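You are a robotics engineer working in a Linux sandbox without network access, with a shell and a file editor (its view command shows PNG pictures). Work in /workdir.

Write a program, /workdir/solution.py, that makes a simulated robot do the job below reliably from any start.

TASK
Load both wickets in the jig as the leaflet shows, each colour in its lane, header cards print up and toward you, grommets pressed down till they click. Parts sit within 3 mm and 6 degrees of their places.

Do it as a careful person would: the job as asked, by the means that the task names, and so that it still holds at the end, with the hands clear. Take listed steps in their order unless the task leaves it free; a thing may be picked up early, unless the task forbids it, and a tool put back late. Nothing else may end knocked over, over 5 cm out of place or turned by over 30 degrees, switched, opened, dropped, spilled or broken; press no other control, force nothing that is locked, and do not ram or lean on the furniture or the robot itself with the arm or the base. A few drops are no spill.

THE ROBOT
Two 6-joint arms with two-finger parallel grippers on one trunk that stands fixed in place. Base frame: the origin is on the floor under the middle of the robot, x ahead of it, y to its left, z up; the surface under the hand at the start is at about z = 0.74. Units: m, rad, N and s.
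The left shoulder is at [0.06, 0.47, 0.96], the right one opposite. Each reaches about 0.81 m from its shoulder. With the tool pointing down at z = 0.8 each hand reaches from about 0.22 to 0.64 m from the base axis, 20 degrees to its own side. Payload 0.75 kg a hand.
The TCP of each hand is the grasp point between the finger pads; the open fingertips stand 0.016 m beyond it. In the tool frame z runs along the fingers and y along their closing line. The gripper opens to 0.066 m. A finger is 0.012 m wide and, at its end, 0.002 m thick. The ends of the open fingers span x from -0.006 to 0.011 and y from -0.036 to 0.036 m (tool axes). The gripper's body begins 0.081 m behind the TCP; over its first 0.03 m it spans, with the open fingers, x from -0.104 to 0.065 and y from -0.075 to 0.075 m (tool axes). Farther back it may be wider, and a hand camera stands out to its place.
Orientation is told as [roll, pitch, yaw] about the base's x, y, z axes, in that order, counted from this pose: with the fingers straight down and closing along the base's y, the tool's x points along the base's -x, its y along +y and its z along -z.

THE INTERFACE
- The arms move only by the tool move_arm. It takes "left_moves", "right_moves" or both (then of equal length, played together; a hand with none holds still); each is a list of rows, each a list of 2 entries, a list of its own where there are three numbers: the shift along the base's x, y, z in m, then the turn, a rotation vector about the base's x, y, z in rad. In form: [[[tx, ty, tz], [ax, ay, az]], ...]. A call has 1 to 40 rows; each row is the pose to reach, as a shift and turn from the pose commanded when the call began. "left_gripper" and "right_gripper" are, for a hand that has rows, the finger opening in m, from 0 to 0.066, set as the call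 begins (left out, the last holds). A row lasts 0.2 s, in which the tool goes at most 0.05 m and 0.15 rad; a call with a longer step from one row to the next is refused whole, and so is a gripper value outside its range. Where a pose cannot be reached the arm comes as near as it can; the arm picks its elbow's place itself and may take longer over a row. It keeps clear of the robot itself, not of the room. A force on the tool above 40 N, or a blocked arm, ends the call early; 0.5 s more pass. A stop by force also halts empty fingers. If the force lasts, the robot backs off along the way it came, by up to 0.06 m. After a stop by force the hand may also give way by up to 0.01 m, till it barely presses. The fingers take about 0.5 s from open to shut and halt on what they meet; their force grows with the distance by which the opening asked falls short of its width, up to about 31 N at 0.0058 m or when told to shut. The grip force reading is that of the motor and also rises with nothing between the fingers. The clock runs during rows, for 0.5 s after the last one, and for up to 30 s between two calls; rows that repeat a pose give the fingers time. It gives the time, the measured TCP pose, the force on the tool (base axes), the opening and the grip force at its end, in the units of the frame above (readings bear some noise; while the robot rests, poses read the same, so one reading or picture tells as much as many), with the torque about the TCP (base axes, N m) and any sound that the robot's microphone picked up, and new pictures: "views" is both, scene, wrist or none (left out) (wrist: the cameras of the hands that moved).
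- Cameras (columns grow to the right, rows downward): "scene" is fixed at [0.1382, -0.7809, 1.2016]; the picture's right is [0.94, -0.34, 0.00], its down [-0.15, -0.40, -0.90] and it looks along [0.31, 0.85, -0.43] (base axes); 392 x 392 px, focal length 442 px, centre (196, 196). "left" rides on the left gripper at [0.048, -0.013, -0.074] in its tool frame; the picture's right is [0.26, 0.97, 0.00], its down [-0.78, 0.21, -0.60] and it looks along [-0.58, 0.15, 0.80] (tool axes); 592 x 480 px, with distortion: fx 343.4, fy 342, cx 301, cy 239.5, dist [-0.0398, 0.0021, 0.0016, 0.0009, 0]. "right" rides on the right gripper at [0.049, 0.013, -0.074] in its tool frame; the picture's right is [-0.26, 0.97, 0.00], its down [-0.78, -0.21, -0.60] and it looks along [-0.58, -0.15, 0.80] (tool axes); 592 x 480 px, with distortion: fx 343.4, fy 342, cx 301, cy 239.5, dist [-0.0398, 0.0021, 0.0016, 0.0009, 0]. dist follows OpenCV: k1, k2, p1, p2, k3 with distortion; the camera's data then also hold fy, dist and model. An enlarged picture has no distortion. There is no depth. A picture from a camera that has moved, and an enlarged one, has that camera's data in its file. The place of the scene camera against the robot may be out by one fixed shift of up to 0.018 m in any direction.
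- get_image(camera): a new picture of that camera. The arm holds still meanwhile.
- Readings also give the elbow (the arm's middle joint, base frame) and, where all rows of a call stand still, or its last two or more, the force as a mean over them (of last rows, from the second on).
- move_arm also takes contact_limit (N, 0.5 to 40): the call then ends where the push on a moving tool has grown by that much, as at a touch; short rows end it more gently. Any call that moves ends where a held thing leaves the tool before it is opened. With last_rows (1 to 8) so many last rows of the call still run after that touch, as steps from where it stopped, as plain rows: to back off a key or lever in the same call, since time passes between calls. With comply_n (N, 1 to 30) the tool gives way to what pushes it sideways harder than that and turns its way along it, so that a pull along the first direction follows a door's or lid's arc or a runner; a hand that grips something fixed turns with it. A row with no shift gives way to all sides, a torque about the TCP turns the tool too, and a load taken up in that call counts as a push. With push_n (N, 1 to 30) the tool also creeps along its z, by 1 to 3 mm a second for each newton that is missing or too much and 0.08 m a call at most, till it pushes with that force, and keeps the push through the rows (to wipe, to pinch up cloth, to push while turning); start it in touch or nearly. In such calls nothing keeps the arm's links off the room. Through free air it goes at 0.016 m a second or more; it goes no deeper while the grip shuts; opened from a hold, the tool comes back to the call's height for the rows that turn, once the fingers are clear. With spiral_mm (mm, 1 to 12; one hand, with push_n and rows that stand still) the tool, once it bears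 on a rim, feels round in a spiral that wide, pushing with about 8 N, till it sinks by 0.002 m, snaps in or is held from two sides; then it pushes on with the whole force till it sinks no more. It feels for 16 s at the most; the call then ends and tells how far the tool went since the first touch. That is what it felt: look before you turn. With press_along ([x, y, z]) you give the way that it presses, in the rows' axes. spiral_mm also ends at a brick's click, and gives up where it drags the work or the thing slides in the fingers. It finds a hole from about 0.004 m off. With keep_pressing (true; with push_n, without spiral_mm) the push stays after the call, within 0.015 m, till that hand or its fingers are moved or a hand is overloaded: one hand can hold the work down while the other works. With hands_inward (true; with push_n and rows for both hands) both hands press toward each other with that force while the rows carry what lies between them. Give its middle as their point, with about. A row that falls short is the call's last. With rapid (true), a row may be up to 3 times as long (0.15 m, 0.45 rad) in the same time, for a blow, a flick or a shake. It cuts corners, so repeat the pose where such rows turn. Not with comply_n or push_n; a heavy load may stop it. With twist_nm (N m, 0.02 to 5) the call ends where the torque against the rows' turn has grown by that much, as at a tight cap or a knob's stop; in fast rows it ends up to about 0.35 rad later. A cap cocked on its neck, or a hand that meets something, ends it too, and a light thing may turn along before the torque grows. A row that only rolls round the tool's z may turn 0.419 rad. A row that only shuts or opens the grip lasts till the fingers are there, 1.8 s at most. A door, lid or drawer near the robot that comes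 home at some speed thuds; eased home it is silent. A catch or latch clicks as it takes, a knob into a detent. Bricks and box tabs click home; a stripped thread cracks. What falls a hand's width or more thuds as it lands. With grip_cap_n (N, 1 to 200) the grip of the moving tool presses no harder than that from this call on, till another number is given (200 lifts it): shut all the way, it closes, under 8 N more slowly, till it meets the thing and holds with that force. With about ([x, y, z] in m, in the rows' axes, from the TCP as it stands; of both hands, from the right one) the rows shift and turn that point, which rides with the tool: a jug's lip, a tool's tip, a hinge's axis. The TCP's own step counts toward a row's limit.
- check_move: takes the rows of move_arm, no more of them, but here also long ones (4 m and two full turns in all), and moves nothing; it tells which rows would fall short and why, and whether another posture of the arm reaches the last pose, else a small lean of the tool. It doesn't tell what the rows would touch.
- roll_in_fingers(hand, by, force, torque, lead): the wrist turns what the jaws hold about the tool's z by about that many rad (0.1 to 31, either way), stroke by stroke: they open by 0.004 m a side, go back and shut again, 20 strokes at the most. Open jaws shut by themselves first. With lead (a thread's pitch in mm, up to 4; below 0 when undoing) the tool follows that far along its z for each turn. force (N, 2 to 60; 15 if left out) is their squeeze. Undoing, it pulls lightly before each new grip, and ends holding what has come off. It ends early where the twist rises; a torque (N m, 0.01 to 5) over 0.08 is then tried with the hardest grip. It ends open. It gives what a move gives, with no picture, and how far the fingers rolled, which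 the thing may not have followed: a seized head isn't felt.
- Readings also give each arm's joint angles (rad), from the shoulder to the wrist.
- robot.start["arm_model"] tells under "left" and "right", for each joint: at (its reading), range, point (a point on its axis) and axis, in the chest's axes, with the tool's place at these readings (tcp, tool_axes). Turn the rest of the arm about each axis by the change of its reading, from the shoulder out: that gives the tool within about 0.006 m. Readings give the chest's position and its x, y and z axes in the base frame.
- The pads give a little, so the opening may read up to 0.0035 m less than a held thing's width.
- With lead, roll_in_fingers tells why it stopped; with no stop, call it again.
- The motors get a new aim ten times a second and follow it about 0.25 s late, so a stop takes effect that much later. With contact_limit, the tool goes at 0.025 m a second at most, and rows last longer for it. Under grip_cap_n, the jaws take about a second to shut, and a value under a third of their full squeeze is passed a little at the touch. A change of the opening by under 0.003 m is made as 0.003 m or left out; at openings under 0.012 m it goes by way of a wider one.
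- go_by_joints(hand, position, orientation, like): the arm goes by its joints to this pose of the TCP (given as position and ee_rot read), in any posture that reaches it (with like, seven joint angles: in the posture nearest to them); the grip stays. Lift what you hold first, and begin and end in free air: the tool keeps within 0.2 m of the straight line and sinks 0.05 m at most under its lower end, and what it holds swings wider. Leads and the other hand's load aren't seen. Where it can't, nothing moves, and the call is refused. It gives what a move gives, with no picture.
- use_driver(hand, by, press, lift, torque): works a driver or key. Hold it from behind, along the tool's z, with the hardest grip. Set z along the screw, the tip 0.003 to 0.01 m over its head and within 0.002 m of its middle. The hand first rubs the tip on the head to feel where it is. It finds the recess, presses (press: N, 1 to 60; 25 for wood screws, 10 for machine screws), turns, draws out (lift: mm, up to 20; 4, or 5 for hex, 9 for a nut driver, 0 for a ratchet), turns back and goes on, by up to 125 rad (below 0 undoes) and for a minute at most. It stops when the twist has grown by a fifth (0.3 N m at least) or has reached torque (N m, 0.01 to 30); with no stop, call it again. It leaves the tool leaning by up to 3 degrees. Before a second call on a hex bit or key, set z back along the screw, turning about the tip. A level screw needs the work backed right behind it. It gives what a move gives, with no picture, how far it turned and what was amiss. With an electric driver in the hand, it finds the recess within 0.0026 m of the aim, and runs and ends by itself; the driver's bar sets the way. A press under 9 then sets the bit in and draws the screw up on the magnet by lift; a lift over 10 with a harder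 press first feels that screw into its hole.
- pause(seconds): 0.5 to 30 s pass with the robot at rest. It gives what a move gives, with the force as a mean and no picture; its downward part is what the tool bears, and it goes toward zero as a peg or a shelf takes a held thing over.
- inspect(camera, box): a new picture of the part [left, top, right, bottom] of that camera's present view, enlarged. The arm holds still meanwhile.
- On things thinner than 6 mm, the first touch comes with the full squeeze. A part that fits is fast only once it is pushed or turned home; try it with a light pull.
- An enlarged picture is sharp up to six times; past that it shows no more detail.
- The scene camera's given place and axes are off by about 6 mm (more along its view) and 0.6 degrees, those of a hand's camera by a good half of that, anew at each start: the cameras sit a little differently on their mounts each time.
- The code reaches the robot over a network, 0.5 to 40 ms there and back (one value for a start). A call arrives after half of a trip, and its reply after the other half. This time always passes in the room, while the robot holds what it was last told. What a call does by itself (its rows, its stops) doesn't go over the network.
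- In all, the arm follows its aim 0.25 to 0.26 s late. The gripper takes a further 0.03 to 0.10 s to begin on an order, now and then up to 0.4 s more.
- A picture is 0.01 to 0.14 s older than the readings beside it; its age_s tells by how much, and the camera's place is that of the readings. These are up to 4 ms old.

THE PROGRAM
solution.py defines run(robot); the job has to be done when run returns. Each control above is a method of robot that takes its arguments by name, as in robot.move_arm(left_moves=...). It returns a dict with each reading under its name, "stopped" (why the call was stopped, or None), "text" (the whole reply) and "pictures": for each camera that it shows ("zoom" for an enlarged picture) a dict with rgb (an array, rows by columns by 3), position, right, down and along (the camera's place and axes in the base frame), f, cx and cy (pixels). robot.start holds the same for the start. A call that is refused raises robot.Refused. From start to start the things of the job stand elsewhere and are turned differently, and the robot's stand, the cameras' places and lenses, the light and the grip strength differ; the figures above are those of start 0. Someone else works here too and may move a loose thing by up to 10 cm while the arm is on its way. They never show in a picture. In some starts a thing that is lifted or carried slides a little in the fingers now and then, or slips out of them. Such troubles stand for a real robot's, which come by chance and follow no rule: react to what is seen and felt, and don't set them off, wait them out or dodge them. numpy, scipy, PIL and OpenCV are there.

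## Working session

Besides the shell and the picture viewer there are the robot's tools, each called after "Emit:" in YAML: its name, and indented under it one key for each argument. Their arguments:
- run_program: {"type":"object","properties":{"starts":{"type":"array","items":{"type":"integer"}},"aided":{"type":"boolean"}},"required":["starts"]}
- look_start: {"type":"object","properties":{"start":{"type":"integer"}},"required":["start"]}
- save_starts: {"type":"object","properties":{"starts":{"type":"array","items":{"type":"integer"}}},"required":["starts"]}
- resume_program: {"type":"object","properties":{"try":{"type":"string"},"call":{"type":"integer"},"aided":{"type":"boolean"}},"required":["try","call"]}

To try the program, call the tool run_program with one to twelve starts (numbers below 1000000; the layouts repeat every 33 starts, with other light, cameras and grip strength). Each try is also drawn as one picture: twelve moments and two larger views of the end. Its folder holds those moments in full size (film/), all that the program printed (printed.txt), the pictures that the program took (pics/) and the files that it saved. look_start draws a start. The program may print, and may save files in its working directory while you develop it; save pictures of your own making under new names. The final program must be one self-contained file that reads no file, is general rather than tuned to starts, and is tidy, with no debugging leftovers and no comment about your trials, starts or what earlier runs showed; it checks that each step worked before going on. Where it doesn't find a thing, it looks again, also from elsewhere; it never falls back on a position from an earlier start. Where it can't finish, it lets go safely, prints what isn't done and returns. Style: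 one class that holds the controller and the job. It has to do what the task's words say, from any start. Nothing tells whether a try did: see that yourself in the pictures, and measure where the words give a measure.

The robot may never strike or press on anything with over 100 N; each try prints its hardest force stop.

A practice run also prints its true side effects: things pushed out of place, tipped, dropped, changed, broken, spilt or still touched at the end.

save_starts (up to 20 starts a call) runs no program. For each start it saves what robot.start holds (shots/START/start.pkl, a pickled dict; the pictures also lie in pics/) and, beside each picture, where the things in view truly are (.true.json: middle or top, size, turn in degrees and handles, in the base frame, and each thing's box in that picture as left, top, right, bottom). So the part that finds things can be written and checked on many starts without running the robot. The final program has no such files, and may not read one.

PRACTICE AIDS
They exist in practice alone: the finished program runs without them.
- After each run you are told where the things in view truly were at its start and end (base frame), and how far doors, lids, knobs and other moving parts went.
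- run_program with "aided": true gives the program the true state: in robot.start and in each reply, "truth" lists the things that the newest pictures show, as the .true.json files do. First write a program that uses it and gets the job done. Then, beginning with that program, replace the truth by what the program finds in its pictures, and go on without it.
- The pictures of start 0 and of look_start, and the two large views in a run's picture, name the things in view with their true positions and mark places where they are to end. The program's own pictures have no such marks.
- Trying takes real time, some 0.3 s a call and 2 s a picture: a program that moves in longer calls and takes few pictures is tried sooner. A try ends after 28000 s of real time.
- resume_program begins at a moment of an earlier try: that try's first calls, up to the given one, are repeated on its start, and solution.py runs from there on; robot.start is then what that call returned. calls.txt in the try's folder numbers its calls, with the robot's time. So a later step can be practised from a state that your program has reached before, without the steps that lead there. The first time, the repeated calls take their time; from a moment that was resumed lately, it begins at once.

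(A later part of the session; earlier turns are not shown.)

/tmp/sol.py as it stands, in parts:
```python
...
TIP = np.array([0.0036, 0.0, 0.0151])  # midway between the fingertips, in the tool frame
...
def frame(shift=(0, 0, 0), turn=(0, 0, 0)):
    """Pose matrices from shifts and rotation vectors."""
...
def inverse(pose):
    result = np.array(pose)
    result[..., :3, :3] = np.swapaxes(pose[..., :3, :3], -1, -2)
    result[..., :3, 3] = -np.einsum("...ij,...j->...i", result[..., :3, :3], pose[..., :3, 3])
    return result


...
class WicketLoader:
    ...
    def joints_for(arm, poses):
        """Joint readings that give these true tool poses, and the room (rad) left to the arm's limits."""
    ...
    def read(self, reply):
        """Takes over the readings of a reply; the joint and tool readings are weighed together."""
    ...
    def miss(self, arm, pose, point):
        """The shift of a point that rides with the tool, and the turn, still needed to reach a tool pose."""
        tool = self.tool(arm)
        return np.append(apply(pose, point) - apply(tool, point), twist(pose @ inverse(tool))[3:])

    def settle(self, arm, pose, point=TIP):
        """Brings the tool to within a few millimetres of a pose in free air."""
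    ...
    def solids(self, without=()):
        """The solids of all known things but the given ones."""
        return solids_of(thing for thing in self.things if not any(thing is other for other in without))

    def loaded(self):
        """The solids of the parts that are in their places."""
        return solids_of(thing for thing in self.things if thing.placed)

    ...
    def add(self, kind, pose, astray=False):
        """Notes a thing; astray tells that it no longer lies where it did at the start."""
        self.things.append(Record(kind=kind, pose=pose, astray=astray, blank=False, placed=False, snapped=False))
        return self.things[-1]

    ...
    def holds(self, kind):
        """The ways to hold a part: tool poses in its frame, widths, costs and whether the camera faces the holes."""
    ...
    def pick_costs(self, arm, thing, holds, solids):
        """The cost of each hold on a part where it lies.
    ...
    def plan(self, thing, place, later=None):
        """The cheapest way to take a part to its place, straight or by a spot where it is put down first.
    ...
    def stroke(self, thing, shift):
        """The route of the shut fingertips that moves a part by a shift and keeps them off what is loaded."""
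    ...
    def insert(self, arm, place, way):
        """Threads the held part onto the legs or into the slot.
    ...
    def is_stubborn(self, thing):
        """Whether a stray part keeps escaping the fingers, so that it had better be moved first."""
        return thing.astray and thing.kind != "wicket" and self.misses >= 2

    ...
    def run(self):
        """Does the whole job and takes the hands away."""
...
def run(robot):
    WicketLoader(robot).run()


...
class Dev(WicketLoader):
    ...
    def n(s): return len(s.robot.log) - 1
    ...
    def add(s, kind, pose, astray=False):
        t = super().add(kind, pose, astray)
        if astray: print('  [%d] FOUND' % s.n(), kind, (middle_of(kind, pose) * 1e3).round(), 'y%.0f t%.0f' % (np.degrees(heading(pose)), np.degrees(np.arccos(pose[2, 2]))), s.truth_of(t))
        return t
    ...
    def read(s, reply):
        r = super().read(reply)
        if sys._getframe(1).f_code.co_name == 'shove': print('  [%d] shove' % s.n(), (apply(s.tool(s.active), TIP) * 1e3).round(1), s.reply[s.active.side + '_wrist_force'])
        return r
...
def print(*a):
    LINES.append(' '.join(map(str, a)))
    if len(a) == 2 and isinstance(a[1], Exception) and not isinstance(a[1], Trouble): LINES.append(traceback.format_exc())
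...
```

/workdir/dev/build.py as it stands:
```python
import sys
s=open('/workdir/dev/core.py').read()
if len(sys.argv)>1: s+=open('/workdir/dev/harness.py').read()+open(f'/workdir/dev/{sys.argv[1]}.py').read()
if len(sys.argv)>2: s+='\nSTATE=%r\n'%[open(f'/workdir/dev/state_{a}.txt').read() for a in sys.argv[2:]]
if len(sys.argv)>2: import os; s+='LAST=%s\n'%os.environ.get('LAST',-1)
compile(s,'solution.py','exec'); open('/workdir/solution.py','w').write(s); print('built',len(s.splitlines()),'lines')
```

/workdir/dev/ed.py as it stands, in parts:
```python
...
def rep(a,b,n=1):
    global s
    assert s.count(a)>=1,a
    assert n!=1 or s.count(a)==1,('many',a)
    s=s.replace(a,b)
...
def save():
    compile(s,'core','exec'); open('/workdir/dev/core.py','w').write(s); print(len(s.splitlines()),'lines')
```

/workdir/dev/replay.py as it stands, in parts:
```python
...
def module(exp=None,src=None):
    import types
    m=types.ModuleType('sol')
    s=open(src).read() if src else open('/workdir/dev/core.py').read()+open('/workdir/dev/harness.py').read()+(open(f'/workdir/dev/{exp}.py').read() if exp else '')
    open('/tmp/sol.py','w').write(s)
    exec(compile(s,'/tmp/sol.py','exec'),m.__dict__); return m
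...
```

```bash
cd /workdir; cat dev/harness.py; cat dev/ed.py
```

```text
# ======================= DEV HARNESS =======================
import pickle, time, traceback, sys
np.set_printoptions(precision=4, suppress=True, linewidth=200)
class Tap:
    """logs all calls; pictures are stored in the run's pics folder anyway"""
    def __init__(s, robot):
        s._r = robot; s.start = robot.start; s.Refused = robot.Refused; s.log = [('start', {}, s.strip(robot.start))]
    def strip(s, r):
        d = dict(r); d['pictures'] = {k: {a: b for a, b in p.items() if a != 'rgb'} for k, p in r.get('pictures', {}).items()}
        return d
    def __getattr__(s, name):
        f = getattr(s._r, name)
        def g(**k):
            try: r = f(**k)
            except s.Refused as e:
                s.log.append((name, k, {'refused': str(e)})); print('REFUSED', name, e); raise
            s.log.append((name, k, s.strip(r)))
            if r.get('stopped'): print('  [%d] STOPPED' % (len(s.log) - 1), r['stopped'])
            odd = [x[:120] for x in r.get('text', '').split('\n') if x and not x.startswith(('left', 'right', 'chest', 'time', 'truth', 'stopped', 'stops so far', 'force stops', 'taken', 'heard: snap'))]
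            if odd: print('  [%d] TEXT' % (len(s.log) - 1), odd)
            return r
        return g
def draw(view, kind, pose, solids=np.zeros((0, 6, 4)), im=None, col=(0, 255, 0)):
    if im is None: im = np.ascontiguousarray(np.clip(view.image * (0.6 + 0.4 * view.free[..., None]), 0, 255).astype('u1'))
    P, D = WicketLoader.visible_edges(view, kind, pose, solids, 5)
    for u in project(view, apply(inverse(view.camera) @ pose, P)):
        if abs(u).max() < 2000: cv2.circle(im, (int(u[0] + .5), int(u[1] + .5)), 0, col, -1)
    return im
def desc(r):
    h=r.hold; x=-h[:3,0]; tip=apply(h,TIP)
    yaw=np.degrees(np.arctan2(-h[0,1],h[1,1])); lean=np.degrees(np.arcsin(x[2]))
    return '%s %s c%.1f y%.0f l%.0f at(%.0f,%.0f,%.0f)%s'%(r.thing.kind[:4],r.arm.side[0],r.cost,yaw,lean,*(tip*1e3),'' if r.spot is None else ' VIA(%.0f,%.0f,%.0f,%.0f)'%(*(r.spot[:3,3]*1e3),np.degrees(heading(r.spot))))
def six(T):
    d=twist(T); return '(%.1f %.1f %.1f|%.1f %.1f %.1f)'%(*(d[:3]*1e3),*np.degrees(d[3:]))
class Dev(WicketLoader):
    verbose = True
    fits = None
    def n(s): return len(s.robot.log) - 1
    def look(s, arm):
        v = super().look(arm); v.n = s.n(); return v
    def locate(s, kind, guess, views, spread, *a, **k):
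        t = time.time(); f = super().locate(kind, guess, views, spread, *a, **k)
        if s.fits is None: s.fits = []
        s.fits.append(dict(kind=kind, guess=guess, pose=f.pose, support=f.support, views=[(v.n, v.arm.side, v.camera.copy(), v.focal, v.centre) for v in views]))
        if s.verbose:
            print('  [%d] #%d %s %s s%.2f n%d c%.1f %s' % (s.n(), len(s.fits) - 1, sys._getframe(1).f_code.co_name[:9], kind[:4], f.support, f.count, f.colour, six(inverse(guess) @ f.pose)))
        return f
    def truth_of(s, thing):
        if getattr(s, 'slot', None) is None: s.slot = inverse(s.arms[0].base)[:3, 3]; s.slot = np.array([0.48 if s.slot[0] < 0.505 else 0.53, round(s.slot[1] / 0.05) * 0.05, 0.74])
        key = {'holder': 'holder', 'leaflet': 'leaflet', 'rest': 'rest'}.get(thing.kind, thing.kind)
        c = s.slot + middle_of(thing.kind, thing.pose)
        for l in s.robot.log[::-1]:
            if l[2].get('pictures'):
                T = [t for t in l[2].get('truth') or [] if key in t['name']]
                if T:
                    t = min(T, key=lambda t: length(c - t['centre'])); return 'true%s y%.0f t%.0f' % (((t['centre'] - c) * 1e3).round(), t['yaw'] + 90, t['tilt'])
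                return ''
        return ''
    def add(s, kind, pose, astray=False):
        t = super().add(kind, pose, astray)
        if astray: print('  [%d] FOUND' % s.n(), kind, (middle_of(kind, pose) * 1e3).round(), 'y%.0f t%.0f' % (np.degrees(heading(pose)), np.degrees(np.arccos(pose[2, 2]))), s.truth_of(t))
        return t
    def best_fit(s, kind, views, area):
        t = time.time(); n = len(s.fits or []); f = super().best_fit(kind, views, area)
        print('  [%d] best_fit %s %.0fs #%d' % (s.n(), kind, time.time() - t, n), ' '.join('%.2f' % f['support'] for f in s.fits[n:]), '-> %.2f' % f.support if f else '')
        s.extra = getattr(s, 'extra', None) or []
        s.extra.append(dict(kind=kind, area=area, views=[(v.n, v.arm.side, v.q, v.opening) for v in views], things=[dict(vars(t)) for t in s.things], places=[(p.kind, p.pose) for p in s.places if not p.thing],
                            arms=[{k: getattr(a, k) for k in ('base', 'offsets', 'mount', 'table_colour')} for a in s.arms]))
        return f
    def fill(s, place):
        s.verbose = place.kind in VERBOSE; s.at = [p is place for p in s.places].index(True)
        return super().fill(place)
    def travel(s, arm, goal, opening=None):
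        drops = s.__dict__.setdefault('drops', {k: list(v) for k, v in globals().get('DROPS', {}).items()}); at = getattr(s, 'at', None)
        if arm.held and drops.get(at):
            share = drops[at].pop(0); follow = s.follow
            def cut(arm, wp, stride, opening):
                wp = np.array(wp); path = np.vstack([np.linspace(a, b, 20) for a, b in zip(wp, wp[1:])])
                d = np.cumsum(np.append(0, length(np.diff(s.tool(arm, path)[:, :2, 3], axis=0)) + 1e-5))
                follow(arm, list(path[:max(2, np.searchsorted(d, share * d[-1]))][::5]), stride)
            s.follow = cut
            try: super().travel(arm, goal, opening)
            finally: del s.follow
            print('  [%d] DROP' % s.n(), arm.held.kind, (middle_of(arm.held.kind, arm.held.pose) * 1e3).round())
            s.set_fingers(arm, min(arm.opening + 0.012, OPEN)); s.set_fingers(arm, 0)
            raise Trouble('dropped')
        super().travel(arm, goal, opening)
    def grasp(s, r):
        print('[%d] PICK' % s.n(), desc(r) if hasattr(r, 'spot') else 'AGAIN ' + r.thing.kind); return super().grasp(r)
    def shows_print(s, view, header):
        r = super().shows_print(view, header)
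        spots = grid(np.linspace(-0.018, -0.014, 5), np.linspace(-0.018, 0.018, 73), [BOXES["header"][1, 2]])
        pixels = project(view, apply(inverse(view.camera) @ header.pose, spots)).reshape(5, -1, 2)
        shades = np.log(sample(view.image, pixels)[..., 0] + 4)
        print("  [%d] PRINT %.3f %.2f" % (s.n(), np.percentile(abs(shades - cv2.blur(shades, (9, 1))), 60), sample(view.free, pixels).mean()))
        if globals().get('FLIP') and not getattr(s, 'flipped', 0): s.flipped = 1; return False
        return r
    def put_down(s, arm, spot):
        print('  [%d] put_down' % s.n(), six(spot)); super().put_down(arm, spot)
    def shove(s, route, light):
        thing = route.thing; p = thing.pose; print('[%d] SHOVE' % s.n(), route.shift * 1e3); super().shove(route, light); print('  [%d] shoved' % s.n(), six(inverse(p) @ thing.pose))
    def seat(s, arm, place):
        t = arm.held; super().seat(arm, place); f = s.fits[-1]
        print('  [%d] seated' % s.n(), ((middle_of(t.kind, t.pose) - middle_of(t.kind, place.pose)) * 1e3).round(1), 's%.2f' % f['support'], s.truth_of(t), 'snap' * t.snapped)
    def thread(s, arm, mouth, depth):
        n = s.n(); super().thread(arm, mouth, depth)
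        print('  [%d] thread x%d (%.1f %.1f %.1f)' % (s.n(), s.n() - n, *((arm.held.pose - mouth)[:3, 3] * 1e3)))
    def lower(s, arm, pose):
        n = s.n(); r = super().lower(arm, pose)
        if s.verbose or r > 0.003: print('  [%d] lower x%d (%.1f %.1f %.1f)' % (s.n(), s.n() - n, *((arm.held.pose - pose)[:3, 3] * 1e3)), s.reply[arm.side + '_wrist_force'])
        return r
    def follow(s, arm, *a, **k):
        super().follow(arm, *a, **k); who = sys._getframe(1).f_code.co_name
        if s.verbose and who == 'press' or who == 'shove': print('  [%d] %s' % (s.n(), who), ((arm.held.pose[:3, 3] if arm.held else apply(s.tool(arm), TIP)) * 1e3).round(1), s.reply[arm.side + '_wrist_force'])
    def read(s, reply):
        r = super().read(reply)
        if sys._getframe(1).f_code.co_name == 'shove': print('  [%d] shove' % s.n(), (apply(s.tool(s.active), TIP) * 1e3).round(1), s.reply[s.active.side + '_wrist_force'])
        return r
    def set_fingers(s, arm, o, *a):
        super().set_fingers(arm, o, *a)
        if s.verbose and o == 0: print('  [%d] shut %.1f mm %.0f N' % (s.n(), arm.opening * 1e3, s.reply[arm.side + '_grip_force']))
_print = print; LINES = []
def print(*a):
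    LINES.append(' '.join(map(str, a)))
    if len(a) == 2 and isinstance(a[1], Exception) and not isinstance(a[1], Trouble): LINES.append(traceback.format_exc())
def restore(tap):
    import base64, zlib
    states = [pickle.loads(zlib.decompress(base64.b64decode(x))) for x in STATE]
    state = min(states, key=lambda d: sum(length(a.q - np.array(tap.start[a.side + '_joint angles'])[a.joints] * a.signs) for a in d['arms']))
    job = Dev.__new__(Dev); job.__dict__.update(state); job.robot = tap; job.failures = (Trouble, tap.Refused, ValueError, IndexError, cv2.error); job.drops = {}; job.flipped = 1
    for arm in job.arms: arm.rectify = Dev.describe_arm(arm.side, job.start0).rectify
    job.read(tap.start); job.get_ready = lambda: None
    fill = job.fill; job.fill = lambda place: bool(place.thing) or fill(place)
    return job
def run(robot):
    tap = Tap(robot); job = restore(tap) if 'STATE' in globals() else Dev(tap); t = time.time(); LINES.clear()
    try: experiment(job)
    except Exception: print(traceback.format_exc()); _print(LINES[-1][-600:])
    finally:
        if type(robot).__name__ == 'Fake': _print('\n'.join(LINES))
    _print('real %.0f s' % (time.time() - t), [x[:70] for x in LINES if x.startswith(('Trouble', 'Giving', 'Not done', 'Done'))][:8])
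    if type(robot).__name__ != 'Fake':
        open('dev.txt', 'w').write('\n'.join(LINES) + '\n')
        pickle.dump(dict(log=tap.log, fits=job.fits, extra=getattr(job, 'extra', None)), open('log.pkl', 'wb'))
    return job
import re
s=open('/workdir/dev/core.py').read()
def rep(a,b,n=1):
    global s
    assert s.count(a)>=1,a
    assert n!=1 or s.count(a)==1,('many',a)
    s=s.replace(a,b)
def method(name,new):
    global s
    m=re.search(r'(    @staticmethod\n)?    def %s\(.*?\n(?=\n    (def |@|# ---)|\n\ndef )'%name,s,re.S)
    assert m,name
    s=s[:m.start()]+new.strip('\n')+'\n'+s[m.end():] if new else s[:m.start()]+s[m.end()+1:]
def save():
    compile(s,'core','exec'); open('/workdir/dev/core.py','w').write(s); print(len(s.splitlines()),'lines')
```

```bash
cd /workdir; cat > dev/u10.py <<'E'
import sys,base64,zlib; sys.path.insert(0,'/workdir/dev')
from u1 import *
d=pickle.loads(zlib.decompress(base64.b64decode(open('/workdir/dev/state_405_lying.txt').read())))
m=module('e16'); job=m.Dev.__new__(m.Dev); job.__dict__.update(d); job.n=lambda:0; m.print=print
place=[p for p in job.places if not p.thing][0]
print('jig at',m.inverse(job.arms[0].base)[:3,3])
for y in (.052,-.052):
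  for x in (-.0175,-.032,-.045,-.06,-.08):
    row=[]
    for dy in (-.014,-.007,0,.007,.014):
        t=job.add('header',m.frame((x,y+dy,.058))); t.astray=True
        h=job.holds('header'); S=job.solids(without=[t])
        c=np.min([job.pick_costs(a,t,h,S) for a in job.arms],0)
        row.append('%5.1f/%5.1f/%5.1f'%(c[h.widths>.05].min(),c[h.widths<.05].min(),job.plan(t,place).cost))
        job.things.pop()
    print(y,x,' | '.join(row))
for x in (-.0175,-.032):
    t=job.add('header',m.frame((x,.052,.058))); t.astray=True
    for s in [(0,-10),(0,10),(-10,-10),(-10,10),(-20,-10),(-20,10),(-20,0),(-40,0),(-40,-10),(-40,10),(-20,-20)]:
        print(x,s,round(job.stroke(t,np.append(s,0)*1e-3).cost,1))
    job.things.pop()
E
python dev/u10.py
```

```text
jig at [ 0.5435 -0.0451  0.7427]
0.052 -0.0175   1.5/  inf/  4.8 |   1.6/  8.9/  5.0 |   9.7/  inf/ 13.1 |   1.7/  5.2/  5.4 |   1.6/  inf/  5.4
0.052 -0.032   1.3/  4.9/  4.7 |   1.4/  inf/  4.8 |   9.5/  inf/ 12.8 |   1.5/  inf/  5.1 |   1.3/  5.5/  5.2
0.052 -0.045   1.1/  2.9/  4.7 |   1.2/  3.0/  4.7 |   9.3/  3.1/ 10.8 |   1.3/  3.1/  4.9 |   1.2/  3.0/  5.0
0.052 -0.06   1.0/  2.8/  4.6 |   1.1/  2.8/  4.6 |   9.1/  2.9/ 10.6 |   1.1/  2.9/  4.8 |   1.0/  2.9/  4.9
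0.052 -0.08   0.8/  2.7/  4.6 |   0.9/  2.7/  4.6 |   8.9/  2.8/ 10.4 |   0.9/  2.8/  4.7 |   0.9/  2.7/  4.7
-0.052 -0.0175   0.6/  inf/  4.5 |   0.6/  inf/  4.5 |   8.5/  inf/ 12.4 |   0.6/  inf/  4.5 |   0.7/  inf/  4.5
-0.052 -0.032   0.5/  5.1/  4.5 |   0.5/  8.5/  4.5 |   8.4/  inf/ 12.4 |   0.6/  inf/  4.5 |   0.6/  9.1/  4.5
-0.052 -0.045   0.5/  2.5/  4.5 |   0.5/  2.5/  4.5 |   8.4/  2.5/  9.9 |   0.5/  2.5/  4.5 |   0.6/  2.6/  4.5
-0.052 -0.06   0.5/  2.5/  4.5 |   0.5/  2.5/  4.5 |   8.4/  2.5/  9.8 |   0.5/  2.5/  4.5 |   0.5/  2.5/  4.5
-0.052 -0.08   0.4/  2.4/  4.5 |   0.5/  2.4/  4.5 |   8.3/  2.4/  9.8 |   0.5/  2.5/  4.5 |   0.5/  2.5/  4.5
-0.0175 (0, -10) 2.9
-0.0175 (0, 10) 2.9
-0.0175 (-10, -10) 2.9
-0.0175 (-10, 10) 2.9
-0.0175 (-20, -10) 2.9
-0.0175 (-20, 10) 2.9
-0.0175 (-20, 0) 2.9
-0.0175 (-40, 0) 3.0
-0.0175 (-40, -10) 3.0
-0.0175 (-40, 10) 2.9
-0.0175 (-20, -20) 3.0
-0.032 (0, -10) 2.5
-0.032 (0, 10) 2.5
-0.032 (-10, -10) 2.6
-0.032 (-10, 10) 2.5
-0.032 (-20, -10) 2.6
-0.032 (-20, 10) 2.5
-0.032 (-20, 0) 2.6
-0.032 (-40, 0) 2.6
-0.032 (-40, -10) 2.6
-0.032 (-40, 10) 2.6
-0.032 (-20, -20) 2.6
```

```bash
cd /workdir; python - <<'E'
import sys; sys.path.insert(0,'dev')
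import ed
ed.rep('''# What it costs, against an awkward hold, to put a part down on its way, to pinch a card that lies flush with
# what is under it, and to brush against what is loaded.
DETOUR, FLUSH, LAST_RESORT = 2.0, 8.0, 100.0''','''# What it costs, against an awkward hold, to put a part down on its way, and to risk disturbing what is loaded.
DETOUR, LAST_RESORT = 2.0, 100.0''')
ed.rep('costs += FLUSH *','costs += LAST_RESORT *',2)
ed.rep('elif route.cost == np.inf or self.is_stubborn(route.thing):','elif route.cost > LAST_RESORT or self.is_stubborn(route.thing):')
ed.save()
E
python dev/u9.py; python dev/build.py e17 405_lying
```

```text
2024 lines
-0.0175 head r c105.1 y-0 l35 at(-1,0,1)
-0.022 head r c105.0 y-0 l35 at(-1,0,1)
-0.026 head r c104.9 y-0 l35 at(-1,0,1)
-0.032 head r c104.8 y-0 l35 at(-1,0,1)
-0.04 head r c15.5 y-90 l-25 at(-5,0,0) VIA(-142,-222,0,115)
-0.0175 [[-30.0, -40.0], [-40.0, -40.0], [-20.0, -40.0], [-30.0, -30.0], [-40.0, -30.0]] [np.float64(inf), np.float64(inf), np.float64(inf), np.float64(inf), np.float64(inf)]
-0.022 [[-30.0, -40.0], [-20.0, -40.0], [-30.0, -30.0], [-40.0, -40.0], [-40.0, -30.0]] [np.float64(inf), np.float64(inf), np.float64(inf), np.float64(inf), np.float64(inf)]
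-0.032 [[-20.0, -30.0], [-30.0, -30.0], [-20.0, -40.0], [-30.0, -40.0], [-30.0, -20.0]] [np.float64(inf), np.float64(inf), np.float64(inf), np.float64(inf), np.float64(2.6)]
-0.06 [[-10.000000000000002, -10.000000000000002], [-10.000000000000002, -20.0], [0.0, -10.000000000000002], [-20.0, -30.0], [-20.0, -20.0]] [np.float64(2.3), np.float64(2.3), np.float64(2.3), np.float64(inf), np.float64(2.3)]
built 2185 lines
```

Emit:
resume_program:
  try: "073_start405"
  call: 563
  aided: true

```text
start 405: the program ran to its end; ended at 1001 s after 95 calls; force stops 0; side effects: none; picture: runs/078_start405/film.png
truly, at the start (base frame, m): wire wicket middle [0.5, 0.193, 0.786], turned -87.0 degrees; backing card middle [0.43, 0.306, 0.756], turned -90.0 degrees; blue bag wad middle [0.398, 0.115, 0.747], turned -90.0 degrees; blue bag wad middle [0.359, 0.206, 0.747], turned -100.0 degrees; header card middle [0.582, 0.305, 0.756], turned -90.0 degrees; wire wicket middle [0.538, -0.208, 0.786], turned -71.0 degrees; backing card middle [0.354, -0.44, 0.756], turned -76.0 degrees; pink bag wad middle [0.389, -0.22, 0.747], turned 93.0 degrees; pink bag wad middle [0.379, -0.314, 0.747], turned -91.0 degrees; header card middle [0.502, -0.402, 0.756], turned -76.0 degrees; rubber grommet middle [0.618, 0.089, 0.746], turned 9.0 degrees; rubber grommet middle [0.546, 0.061, 0.746], turned -8.0 degrees; rubber grommet middle [0.539, -0.329, 0.746], turned 75.0 degrees; rubber grommet middle [0.603, -0.208, 0.746], turned 121.0 degrees; wire holder middle [0.538, -0.208, 0.753], turned -71.0 degrees; card rest middle [0.4, -0.428, 0.747], turned -76.0 degrees
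truly, at the end (base frame, m): wire wicket middle [0.53, 0.002, 0.786], turned -89.0 degrees; backing card middle [0.452, 0.001, 0.768], turned -90.0 degrees; blue bag wad middle [0.453, 0.001, 0.777], turned -90.0 degrees; blue bag wad middle [0.452, 0.0, 0.791], turned -89.0 degrees; header card middle [0.526, 0.003, 0.8], turned -90.0 degrees; wire wicket middle [0.53, -0.102, 0.786], turned -90.0 degrees; backing card middle [0.453, -0.101, 0.768], turned -90.0 degrees; pink bag wad middle [0.452, -0.102, 0.791], turned -90.0 degrees; pink bag wad middle [0.452, -0.102, 0.777], turned -90.0 degrees; header card middle [0.502, -0.402, 0.756], turned -76.0 degrees; rubber grommet middle [0.618, 0.089, 0.746], turned 9.0 degrees; rubber grommet middle [0.546, 0.061, 0.746], turned -8.0 degrees; rubber grommet middle [0.603, -0.208, 0.746], turned 121.0 degrees; wire holder middle [0.536, -0.209, 0.753], turned -71.0 degrees; wire holder middle [0.499, 0.194, 0.753], turned -86.0 degrees; leaflet middle [0.8, -0.133, 0.873], turned -91.0 degrees
real 94 s []
```

```bash
cd /workdir; cat runs/078*/dev.txt | cut -c1-170
```

```text
  [10] best_fit header 6s #0 0.62 0.86 0.62 0.82 0.95 0.38 0.93 0.49 0.62 0.80 -> 0.95
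  [17] best_fit header 4s #10 0.42 0.65 0.49 0.72 0.91 0.55 0.46 0.88 0.37 0.41 -> 0.91
  [17] FOUND header [-23.  52.  60.] y-1 t0 true[-0.  1.  0.] y-1 t0
[17] SHOVE [-20. -20.   0.]
  [20] #21 fit_resti head s0.97 n109 c0.9 (0.2 0.7 -0.9|-0.1 -0.1 -0.1)
  [21] #22 fit_resti head s0.94 n107 c0.9 (0.2 -0.1 0.0|-0.1 -0.1 -0.1)
  [21] PRINT 0.115 1.00
  [22] shut 0.0 mm 23 N
  [33] shove [-34.6  40.   63.3] [7.9, 10.3, 7.6]
  [34] shove [-40.7  33.2  63.4] [9.1, 8.2, 8.1]
  [40] #23 fit_resti head s0.99 n109 c0.9 (0.1 3.0 0.3|0.1 -0.1 1.3)
  [40] shoved (-17.4 -17.2 -0.7|-0.1 -0.3 1.0)
[40] PICK head r c4.8 y-0 l35 at(-1,0,1)
  [43] #24 fit_resti head s1.00 n141 c0.9 (0.0 -0.4 0.0|0.1 -0.0 -0.2)
  [44] #25 fit_resti head s1.00 n140 c0.9 (-0.1 -0.0 0.1|0.1 -0.0 0.1)
  [44] PRINT 0.094 1.00
  [58] shut 55.4 mm 10 N
  [60] #26 check_gri head s1.00 n132 c0.9 (1.3 -0.2 -0.3|0.0 -0.1 0.3)
  [60] #27 check_gri head s1.00 n132 c0.9 (1.3 -0.2 -0.3|0.0 -0.1 0.4)
  [63] #28 check_gri head s0.99 n131 c0.9 (-0.1 0.0 0.1|0.1 0.0 0.1)
  [63] #29 check_gri head s1.00 n131 c0.9 (-0.0 0.0 0.0|0.1 0.0 0.1)
  [63] #30 measure_w wick s0.86 n44 c1.0 (0.0 -0.3 -0.3|1.1 0.5 0.0)
  [84] thread x20 (-1.2 -0.8 -6.1)
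  [85] #31 check_gri head s0.98 n122 c0.9 (-0.1 0.1 0.1|0.2 0.0 0.3)
  [85] #32 check_gri head s0.98 n123 c0.9 (-0.1 0.1 0.1|0.3 0.0 0.4)
  [87] lower x2 (0.5 -0.2 0.1) [-2.7, -3.9, 0.8]
  [94] #33 fit_anyho head s0.70 n147 c1.0 (1.3 0.5 -0.1|-1.5 4.6 -1.6)
  [94] seated [1.5 0.7 0.3] s0.70 true[-0.  0. -0.] y0 t0 
```

```bash
cd /workdir; for r in 397 398 404 406; do echo == $r; cat runs/073_start$r/printed.txt; done; ls runs/073_start397; head -c 1500 runs/073_start397/calls.txt; echo; cat dev/calls.py; cat dev/e2.py dev/e16.py dev/e14.py; cat dev/u1.py
```

```text
== 397
Trouble: the left arm stays off its aim
Trouble: the left arm stays off its aim
Done: both wickets are loaded.
== 398
Trouble: the right arm stays off its aim
Done: both wickets are loaded.
== 404
Trouble: the right arm stays off its aim
Done: both wickets are loaded.
== 406
Trouble: the right arm stays off its aim
Trouble: the right arm stays off its aim
Trouble: the wicket isn't where it was
Trouble: the right arm was stopped: stopped in row 18 (right hand): the held thing left the tool; the commanded pose is now the measured one
Done: both wickets are loaded.
calls.txt
film
film.png
pics
printed.txt
solution.py
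1 0.8 s go_by_joints
2 1.5 s go_by_joints
3 5.0 s move_arm
4 6.5 s move_arm
5 7.2 s move_arm
6 9.2 s move_arm
7 9.9 s move_arm
8 12.2 s move_arm
9 12.9 s move_arm
10 15.6 s move_arm
11 16.3 s move_arm
12 18.7 s move_arm
13 19.4 s move_arm
14 21.9 s move_arm
15 22.6 s move_arm
16 27.1 s move_arm
17 31.2 s move_arm
18 32.1 s move_arm
19 32.9 s move_arm
20 37.4 s move_arm
21 38.8 s move_arm
22 39.5 s move_arm
23 42.0 s move_arm
24 42.7 s move_arm
25 45.0 s move_arm
26 45.7 s move_arm
27 47.5 s move_arm
28 48.2 s move_arm
29 49.9 s move_arm
30 50.7 s move_arm
31 52.8 s move_arm
32 53.5 s move_arm
33 55.7 s move_arm
34 56.4 s move_arm
35 58.6 s move_arm
36 59.3 s move_arm
37 61.6 s move_arm
38 66.3 s move_arm
39 67.0 s move_arm
40 68.8 s move_arm
41 69.5 s move_arm
42 71.2 s move_arm
43 71.9 s move_arm
44 74.6 s move_arm
45 75.3 s move_arm
46 77.0 s move_arm
47 77.8 s move_arm
48 82.3 s move_arm
49 83.0 s move_arm
50 87.7 s move_arm
51 91.8 s move_arm
52 93.3 s move_arm
53 94.0 s move_arm
54 98.5 s move_arm
55 99.9 s move_arm
56 100.6 s move_arm
57 102.5 s move_arm
58 103.2 s move_arm
59 105.5 s move_arm
60 106.2 s move_arm
61 108.2 s move_arm
62 108.9 s move_arm
63 110.7 s move_arm
64 111.4 s move_arm
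65 113.6 s move_arm
66 114.3 s move_arm
67 116.5 s move_arm
68 117.2 s move_arm
69 119.4 s move_arm
70 120.1 s move_arm
71 149.0 s move_arm
72 152.3 s move_arm
73 153.1 s move_arm
74 156.3 s move_arm
75 160.2 s move_arm
76 160.9 s move_arm
77 166.6 s move_arm
78 171.4 s move_arm
79 
import pickle,sys,numpy as np
run,a,b=sys.argv[1],int(sys.argv[2]),int(sys.argv[3])
L=pickle.load(open(f'/workdir/runs/{run}/log.pkl','rb'))['log']
for i in range(a,b+1):
    name,k,r=L[i]
    side='left' if 'left_moves' in k or k.get('hand')=='left' else 'right'
    mv=k.get(side+'_moves')
    print(i,name[:4],side[0],len(mv) if mv else '',(np.array(mv[-1][0])*1e3).round(1) if mv else '',{x:y for x,y in k.items() if 'moves' not in x and x not in('hand','position','orientation','like')},(np.array(r[side+'_position'])*1e3).round(1),r[side+'_wrist_force'],round(r[side+'_gripper_width']*1e3,1),r[side+'_grip_force'],(r.get('stopped') or '')[:50])
VERBOSE = ()
class Enough(BaseException): pass
def experiment(job):
    job.verbose = False; old = job.recover; job.patience = 25
    def recover():
        if sum('SHOVE' in x or x.startswith('Trouble') for x in LINES) > 9: raise Enough
        old()
    job.recover = recover
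    with suppress(Enough): job.run()
    job.robot.get_image(camera='scene')
VERBOSE = ('header',)
class Enough(BaseException): pass
def experiment(job):
    job.verbose = False; old = job.recover; job.patience = 25
    def recover():
        if sum(x.startswith('Trouble') for x in LINES) > 5: raise Enough
        old()
    job.recover = recover
    with suppress(Enough): job.run()
    job.robot.get_image(camera='scene')
VERBOSE = ()
class Enough(BaseException): pass
def experiment(job):
    job.verbose = False; old = job.recover; job.patience = 60; todo = set(globals().get('TODO', range(2, 10)))
    r = np.random.default_rng(int(1e4 * abs(job.robot.start['left_position'][0])))
    thread, lower = job.thread, job.lower; mark = [None, 0, 0]
    def recover():
        done = sum(bool(p.thing) for p in job.places)
        if mark[0] != done: mark[:] = done, len(LINES), job.patience
        if sum('SHOVE' in x or x.startswith('Trouble') for x in LINES[mark[1]:]) > 7 or job.places[max(globals().get('TODO', [9]))].thing: raise Enough
        job.patience = min(job.patience, 6) if mark[2] > 6 else job.patience
        if not job.patience and job.missing(): raise Enough
        if LINES and LINES[-1].startswith('Trouble: dropped'): job.patience = 6
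        old()
    def drop(arm, how):
        print('  [%d] DROP' % job.n(), how, arm.held.kind, (arm.held.pose[:3, 3] * 1e3).round(1))
        job.set_fingers(arm, min(arm.opening + 0.008, 0.0625)); job.lose(arm); raise Trouble('dropped')
    def my_thread(arm, mouth, depth):
        if job.at in todo:
            todo.remove(job.at); how = r.choice(list('AABBCD'))
            if how in 'AD':
                off = r.uniform(-1, 1, 3) * (0.005, 0.003, 0.002) if how == 'A' else r.uniform((-0.025, -0.003, 0), (-0.005, 0.003, 0.004))
                job.settle(arm, frame(off) @ raised(mouth, 0.008) @ inverse(arm.grip), arm.grip[:3, 3])
            elif how == 'B': thread(arm, mouth, r.uniform(-0.004, 0.005))
            else:
                thread(arm, mouth, depth); job.rise(arm, -r.uniform(0, 0.012), 0.004)
            drop(arm, how)
        thread(arm, mouth, depth)
    job.recover = recover; job.thread = my_thread
    with suppress(Enough): job.run()
    job.robot.get_image(camera='scene')
"""re-measures an unlogged run's pictures with the calibration of a logged run of the same start"""
import sys,io,contextlib,json; sys.path.insert(0,'/workdir/dev')
from replay import *
def state(run, call, m=None):
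    m=m or module(src=rundir(run)+'/solution.py'); box={}
    old=m.WicketLoader.recover
    def recover(s):
        if s.n()>=call: box['job']=s; raise End
        old(s)
    m.WicketLoader.recover=recover
    with contextlib.redirect_stdout(io.StringIO()):
        try: m.run(Fake(run))
        except End: pass
    m.WicketLoader.recover=old
    return m,box['job']
def view(m,job,run,n,side,opening):
    arm=job.arms[m.SIDES.index(side)]; j=json.load(open(f'{rundir(run)}/pics/{n:03d}_{side}.json'))
    R=m.Rotation.from_matrix(np.transpose([j[k] for k in ('right','down','along')]))
    tool=m.frame(j['position'],R.as_rotvec())@m.inverse(arm.given_mount)
    raw=m.Record(**{**vars(arm),'base':np.eye(4),'offsets':np.zeros(6)})
    arm.q=job.joints_for(raw,tool)[0]; arm.opening=opening
    rgb=cv2.imread(f'{rundir(run)}/pics/{n:03d}_{side}.png')[:,:,::-1]
    image=cv2.remap(np.float32(rgb),*arm.rectify,cv2.INTER_CUBIC,borderMode=cv2.BORDER_REPLICATE)
    v=m.Record(arm=arm,q=arm.q,opening=opening,image=cv2.GaussianBlur(image,(0,0),0.7),focal=arm.focal,centre=arm.centre,camera=job.tool(arm)@arm.mount,masked=False,n=n)
    job.mask_fingers(v); return v
if __name__=='__main__':
    import base64,zlib
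    m,s=state(sys.argv[1],int(sys.argv[2]))
    d={k:v for k,v in s.__dict__.items() if k not in ('robot','fits','get_ready','fetch_grommet','fill','recover','follow','extra','failures')}
    for l in s.lanes: l.views=[]
    pickle.dump(d,open(f'/tmp/st_{sys.argv[1]}_{sys.argv[2]}.pkl','wb')); print('saved',s.n())
```

```bash
cd /workdir; cat > dev/e18.py <<'E'
VERBOSE = ()
class Enough(BaseException): pass
def experiment(job):
    job.verbose = False; old = job.recover; job.patience = 25; settle = job.settle
    def recover():
        if sum(x.startswith('Trouble') for x in LINES) > 6: raise Enough
        old()
    def my_settle(arm, pose, point=TIP):
        glide, rows = job.glide, []
        def note(): rows.append('     [%d] miss %s dq %s cmd-q %s' % (job.n(), (job.miss(arm, pose, point) * 1e3).round(1), ((job.joints_for(arm, pose)[0] - arm.q) * 1e3).round(0), ((arm.command - arm.q) * 1e3).round(0)))
        def g(*a, **k): glide(*a, **k); note()
        job.glide = g; note()
        try: settle(arm, pose, point)
        finally:
            del job.glide
            if len(rows) > 4: print('  SETTLE', sys._getframe(1).f_code.co_name, arm.side, 'q', arm.q.round(2), 'room %.3f' % job.joints_for(arm, pose)[1], 'held', arm.held and arm.held.kind, '\n' + '\n'.join(rows))
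    job.recover = recover; job.settle = my_settle
    with suppress(Enough): job.run()
    job.robot.get_image(camera='scene')
E
python dev/build.py e18
```

```text
built 2190 lines
```

Emit:
run_program:
  starts: [397,398,404,406]
  aided: true

```text
start 397: the program ran to its end; ended at 1416 s after 985 calls; force stops 0; side effects: none; picture: runs/079_start397/film.png
truly, at the start (base frame, m): wire wicket middle [0.534, 0.247, 0.786], turned -72.0 degrees; backing card middle [0.369, 0.451, 0.756], turned -94.0 degrees; blue bag wad middle [0.372, 0.236, 0.747], turned -87.0 degrees; blue bag wad middle [0.337, 0.36, 0.747], turned -86.0 degrees; header card middle [0.521, 0.44, 0.756], turned -94.0 degrees; wire wicket middle [0.553, -0.055, 0.786], turned -70.0 degrees; backing card middle [0.318, -0.259, 0.756], turned -117.0 degrees; pink bag wad middle [0.309, -0.048, 0.747], turned -91.0 degrees; pink bag wad middle [0.298, -0.13, 0.747], turned -90.0 degrees; header card middle [0.453, -0.328, 0.756], turned -117.0 degrees; rubber grommet middle [0.599, 0.387, 0.746], turned -29.0 degrees; rubber grommet middle [0.347, 0.516, 0.746], turned -39.0 degrees; rubber grommet middle [0.556, 0.014, 0.746], turned -151.0 degrees; rubber grommet middle [0.496, -0.045, 0.746], turned -155.0 degrees; card rest middle [0.36, -0.28, 0.747], turned -117.0 degrees; wire holder middle [0.534, 0.247, 0.753], turned -72.0 degrees
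truly, at the end (base frame, m): wire wicket middle [0.48, 0.152, 0.786], turned -90.0 degrees; backing card middle [0.403, 0.152, 0.768], turned -90.0 degrees; blue bag wad middle [0.402, 0.152, 0.791], turned -90.0 degrees; blue bag wad middle [0.403, 0.152, 0.777], turned -90.0 degrees; header card middle [0.474, 0.152, 0.8], turned -90.0 degrees; wire wicket middle [0.48, 0.048, 0.786], turned -90.0 degrees; backing card middle [0.403, 0.048, 0.768], turned -90.0 degrees; pink bag wad middle [0.403, 0.048, 0.777], turned -90.0 degrees; pink bag wad middle [0.403, 0.048, 0.791], turned -90.0 degrees; header card middle [0.475, 0.048, 0.8], turned -90.0 degrees; rubber grommet middle [0.48, 0.064, 0.808], turned -51.0 degrees; rubber grommet middle [0.48, 0.136, 0.809], turned 157.0 degrees; rubber grommet middle [0.48, 0.032, 0.808], turned -156.0 degrees; card rest middle [0.416, 0.447, 0.747], turned -94.0 degrees; card rest middle [0.36, -0.28, 0.747], turned -117.0 degrees
real 703 s ['Done: both wickets are loaded.']

start 398: the program ran to its end; ended at 1458 s after 1050 calls; force stops 0; side effects: none; picture: runs/079_start398/film.png
truly, at the start (base frame, m): wire wicket middle [0.487, 0.237, 0.786], turned -90.0 degrees; backing card middle [0.342, 0.458, 0.756], turned -87.0 degrees; blue bag wad middle [0.585, 0.117, 0.747], turned 178.0 degrees; blue bag wad middle [0.282, 0.279, 0.747], turned -68.0 degrees; header card middle [0.494, 0.467, 0.756], turned -87.0 degrees; wire wicket middle [0.493, -0.043, 0.786], turned -104.0 degrees; backing card middle [0.323, -0.245, 0.756], turned -81.0 degrees; pink bag wad middle [0.343, -0.061, 0.747], turned -81.0 degrees; pink bag wad middle [0.328, -0.15, 0.747], turned -91.0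 degrees; header card middle [0.473, -0.221, 0.756], turned -81.0 degrees; rubber grommet middle [0.609, 0.344, 0.746], turned 58.0 degrees; rubber grommet middle [0.658, -0.13, 0.746], turned -102.0 degrees; rubber grommet middle [0.565, -0.159, 0.746], turned 129.0 degrees; card rest middle [0.37, -0.237, 0.747], turned -81.0 degrees; wire holder middle [0.487, 0.237, 0.753], turned -90.0 degrees; wire holder middle [0.493, -0.043, 0.753], turned -104.0 degrees
truly, at the end (base frame, m): wire wicket middle [0.48, 0.152, 0.786], turned -90.0 degrees; backing card middle [0.402, 0.152, 0.768], turned -90.0 degrees; blue bag wad middle [0.402, 0.152, 0.791], turned -90.0 degrees; blue bag wad middle [0.402, 0.152, 0.777], turned -90.0 degrees; header card middle [0.474, 0.152, 0.8], turned -90.0 degrees; wire wicket middle [0.48, 0.048, 0.786], turned -90.0 degrees; backing card middle [0.402, 0.048, 0.768], turned -90.0 degrees; pink bag wad middle [0.403, 0.048, 0.777], turned -90.0 degrees; pink bag wad middle [0.403, 0.048, 0.791], turned -90.0 degrees; header card middle [0.475, 0.048, 0.8], turned -90.0 degrees; rubber grommet middle [0.48, 0.136, 0.809], turned -40.0 degrees; rubber grommet middle [0.48, 0.064, 0.808], turned -80.0 degrees; rubber grommet middle [0.48, 0.032, 0.808], turned 152.0 degrees; card rest middle [0.389, 0.461, 0.747], turned -87.0 degrees; card rest middle [0.37, -0.237, 0.747], turned -81.0 degrees; wire holder middle [0.486, 0.237, 0.753], turned -90.0 degrees
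real 688 s ['Done: both wickets are loaded.']

start 404: the program ran to its end; ended at 1612 s after 1081 calls; force stops 0; side effects: none; picture: runs/079_start404/film.png
truly, at the start (base frame, m): wire wicket middle [0.553, 0.187, 0.786], turned -84.0 degrees; backing card middle [0.388, 0.317, 0.756], turned -72.0 degrees; blue bag wad middle [0.379, 0.18, 0.747], turned -86.0 degrees; blue bag wad middle [0.415, 0.472, 0.747], turned 100.0 degrees; header card middle [0.533, 0.363, 0.756], turned -72.0 degrees; wire wicket middle [0.574, -0.158, 0.786], turned -103.0 degrees; backing card middle [0.367, -0.371, 0.756], turned -106.0 degrees; pink bag wad middle [0.36, -0.142, 0.747], turned -101.0 degrees; pink bag wad middle [0.476, -0.265, 0.747], turned -89.0 degrees; header card middle [0.513, -0.413, 0.756], turned -106.0 degrees; rubber grommet middle [0.609, -0.049, 0.746], turned 122.0 degrees; rubber grommet middle [0.671, 0.282, 0.746], turned -149.0 degrees; rubber grommet middle [0.598, -0.288, 0.746], turned 128.0 degrees; rubber grommet middle [0.627, 0.05, 0.746], turned 112.0 degrees; card rest middle [0.412, -0.384, 0.747], turned -106.0 degrees; wire holder middle [0.574, -0.158, 0.753], turned -103.0 degrees
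truly, at the end (base frame, m): wire wicket middle [0.53, 0.052, 0.786], turned -90.0 degrees; blue bag wad middle [0.453, 0.052, 0.777], turned -90.0 degrees; blue bag wad middle [0.453, 0.052, 0.791], turned -90.0 degrees; header card middle [0.525, 0.052, 0.8], turned -90.0 degrees; backing card middle [0.453, -0.052, 0.768], turned -90.0 degrees; pink bag wad middle [0.453, -0.051, 0.791], turned -91.0 degrees; pink bag wad middle [0.453, -0.051, 0.777], turned -91.0 degrees; header card middle [0.525, -0.052, 0.8], turned -91.0 degrees; rubber grommet middle [0.53, 0.036, 0.808], turned -118.0 degrees; rubber grommet middle [0.53, 0.068, 0.808], turned 135.0 degrees; card rest middle [0.412, -0.384, 0.747], turned -106.0 degrees; card rest middle [0.433, 0.331, 0.747], turned -72.0 degrees
real 808 s ["Trouble: the pink isn't where it was", 'Trouble: the right arm stays off its aim', 'Done: both wickets are loaded.']

start 406: the program ran to its end; ended at 1376 s after 933 calls; force stops 0; side effects: none; picture: runs/079_start406/film.png
truly, at the start (base frame, m): wire wicket middle [0.54, 0.253, 0.786], turned -59.0 degrees; backing card middle [0.406, 0.412, 0.756], turned -89.0 degrees; blue bag wad middle [0.345, 0.206, 0.747], turned -104.0 degrees; blue bag wad middle [0.362, 0.309, 0.747], turned -93.0 degrees; header card middle [0.558, 0.414, 0.756], turned -89.0 degrees; wire wicket middle [0.578, -0.119, 0.786], turned -98.0 degrees; backing card middle [0.388, -0.341, 0.756], turned -86.0 degrees; pink bag wad middle [0.358, -0.131, 0.747], turned -89.0 degrees; pink bag wad middle [0.401, -0.215, 0.747], turned -87.0 degrees; header card middle [0.539, -0.33, 0.756], turned -86.0 degrees; rubber grommet middle [0.506, 0.33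, 0.746], turned -46.0 degrees; rubber grommet middle [0.257, -0.037, 0.746], turned -169.0 degrees; rubber grommet middle [0.632, -0.301, 0.746], turned 47.0 degrees; card rest middle [0.435, -0.337, 0.747], turned -86.0 degrees; wire holder middle [0.578, -0.119, 0.753], turned -98.0 degrees; wire holder middle [0.54, 0.253, 0.753], turned -59.0 degrees
truly, at the end (base frame, m): wire wicket middle [0.53, 0.102, 0.786], turned -89.0 degrees; backing card middle [0.452, 0.102, 0.768], turned -90.0 degrees; blue bag wad middle [0.453, 0.103, 0.777], turned -90.0 degrees; blue bag wad middle [0.453, 0.103, 0.791], turned -90.0 degrees; header card middle [0.524, 0.102, 0.8], turned -90.0 degrees; wire wicket middle [0.53, -0.002, 0.786], turned -90.0 degrees; pink bag wad middle [0.453, -0.002, 0.777], turned -90.0 degrees; pink bag wad middle [0.452, -0.002, 0.791], turned -90.0 degrees; header card middle [0.524, -0.003, 0.8], turned -90.0 degrees; rubber grommet middle [0.53, 0.086, 0.808], turned -89.0 degrees; rubber grommet middle [0.53, 0.118, 0.808], turned -90.0 degrees; rubber grommet middle [0.53, -0.018, 0.808], turned 70.0 degrees; card rest middle [0.453, 0.413, 0.747], turned -89.0 degrees; card rest middle [0.435, -0.337, 0.747], turned -86.0 degrees
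real 665 s ["Trouble: the grommet isn't where it was", 'Done: both wickets are loaded.']
```

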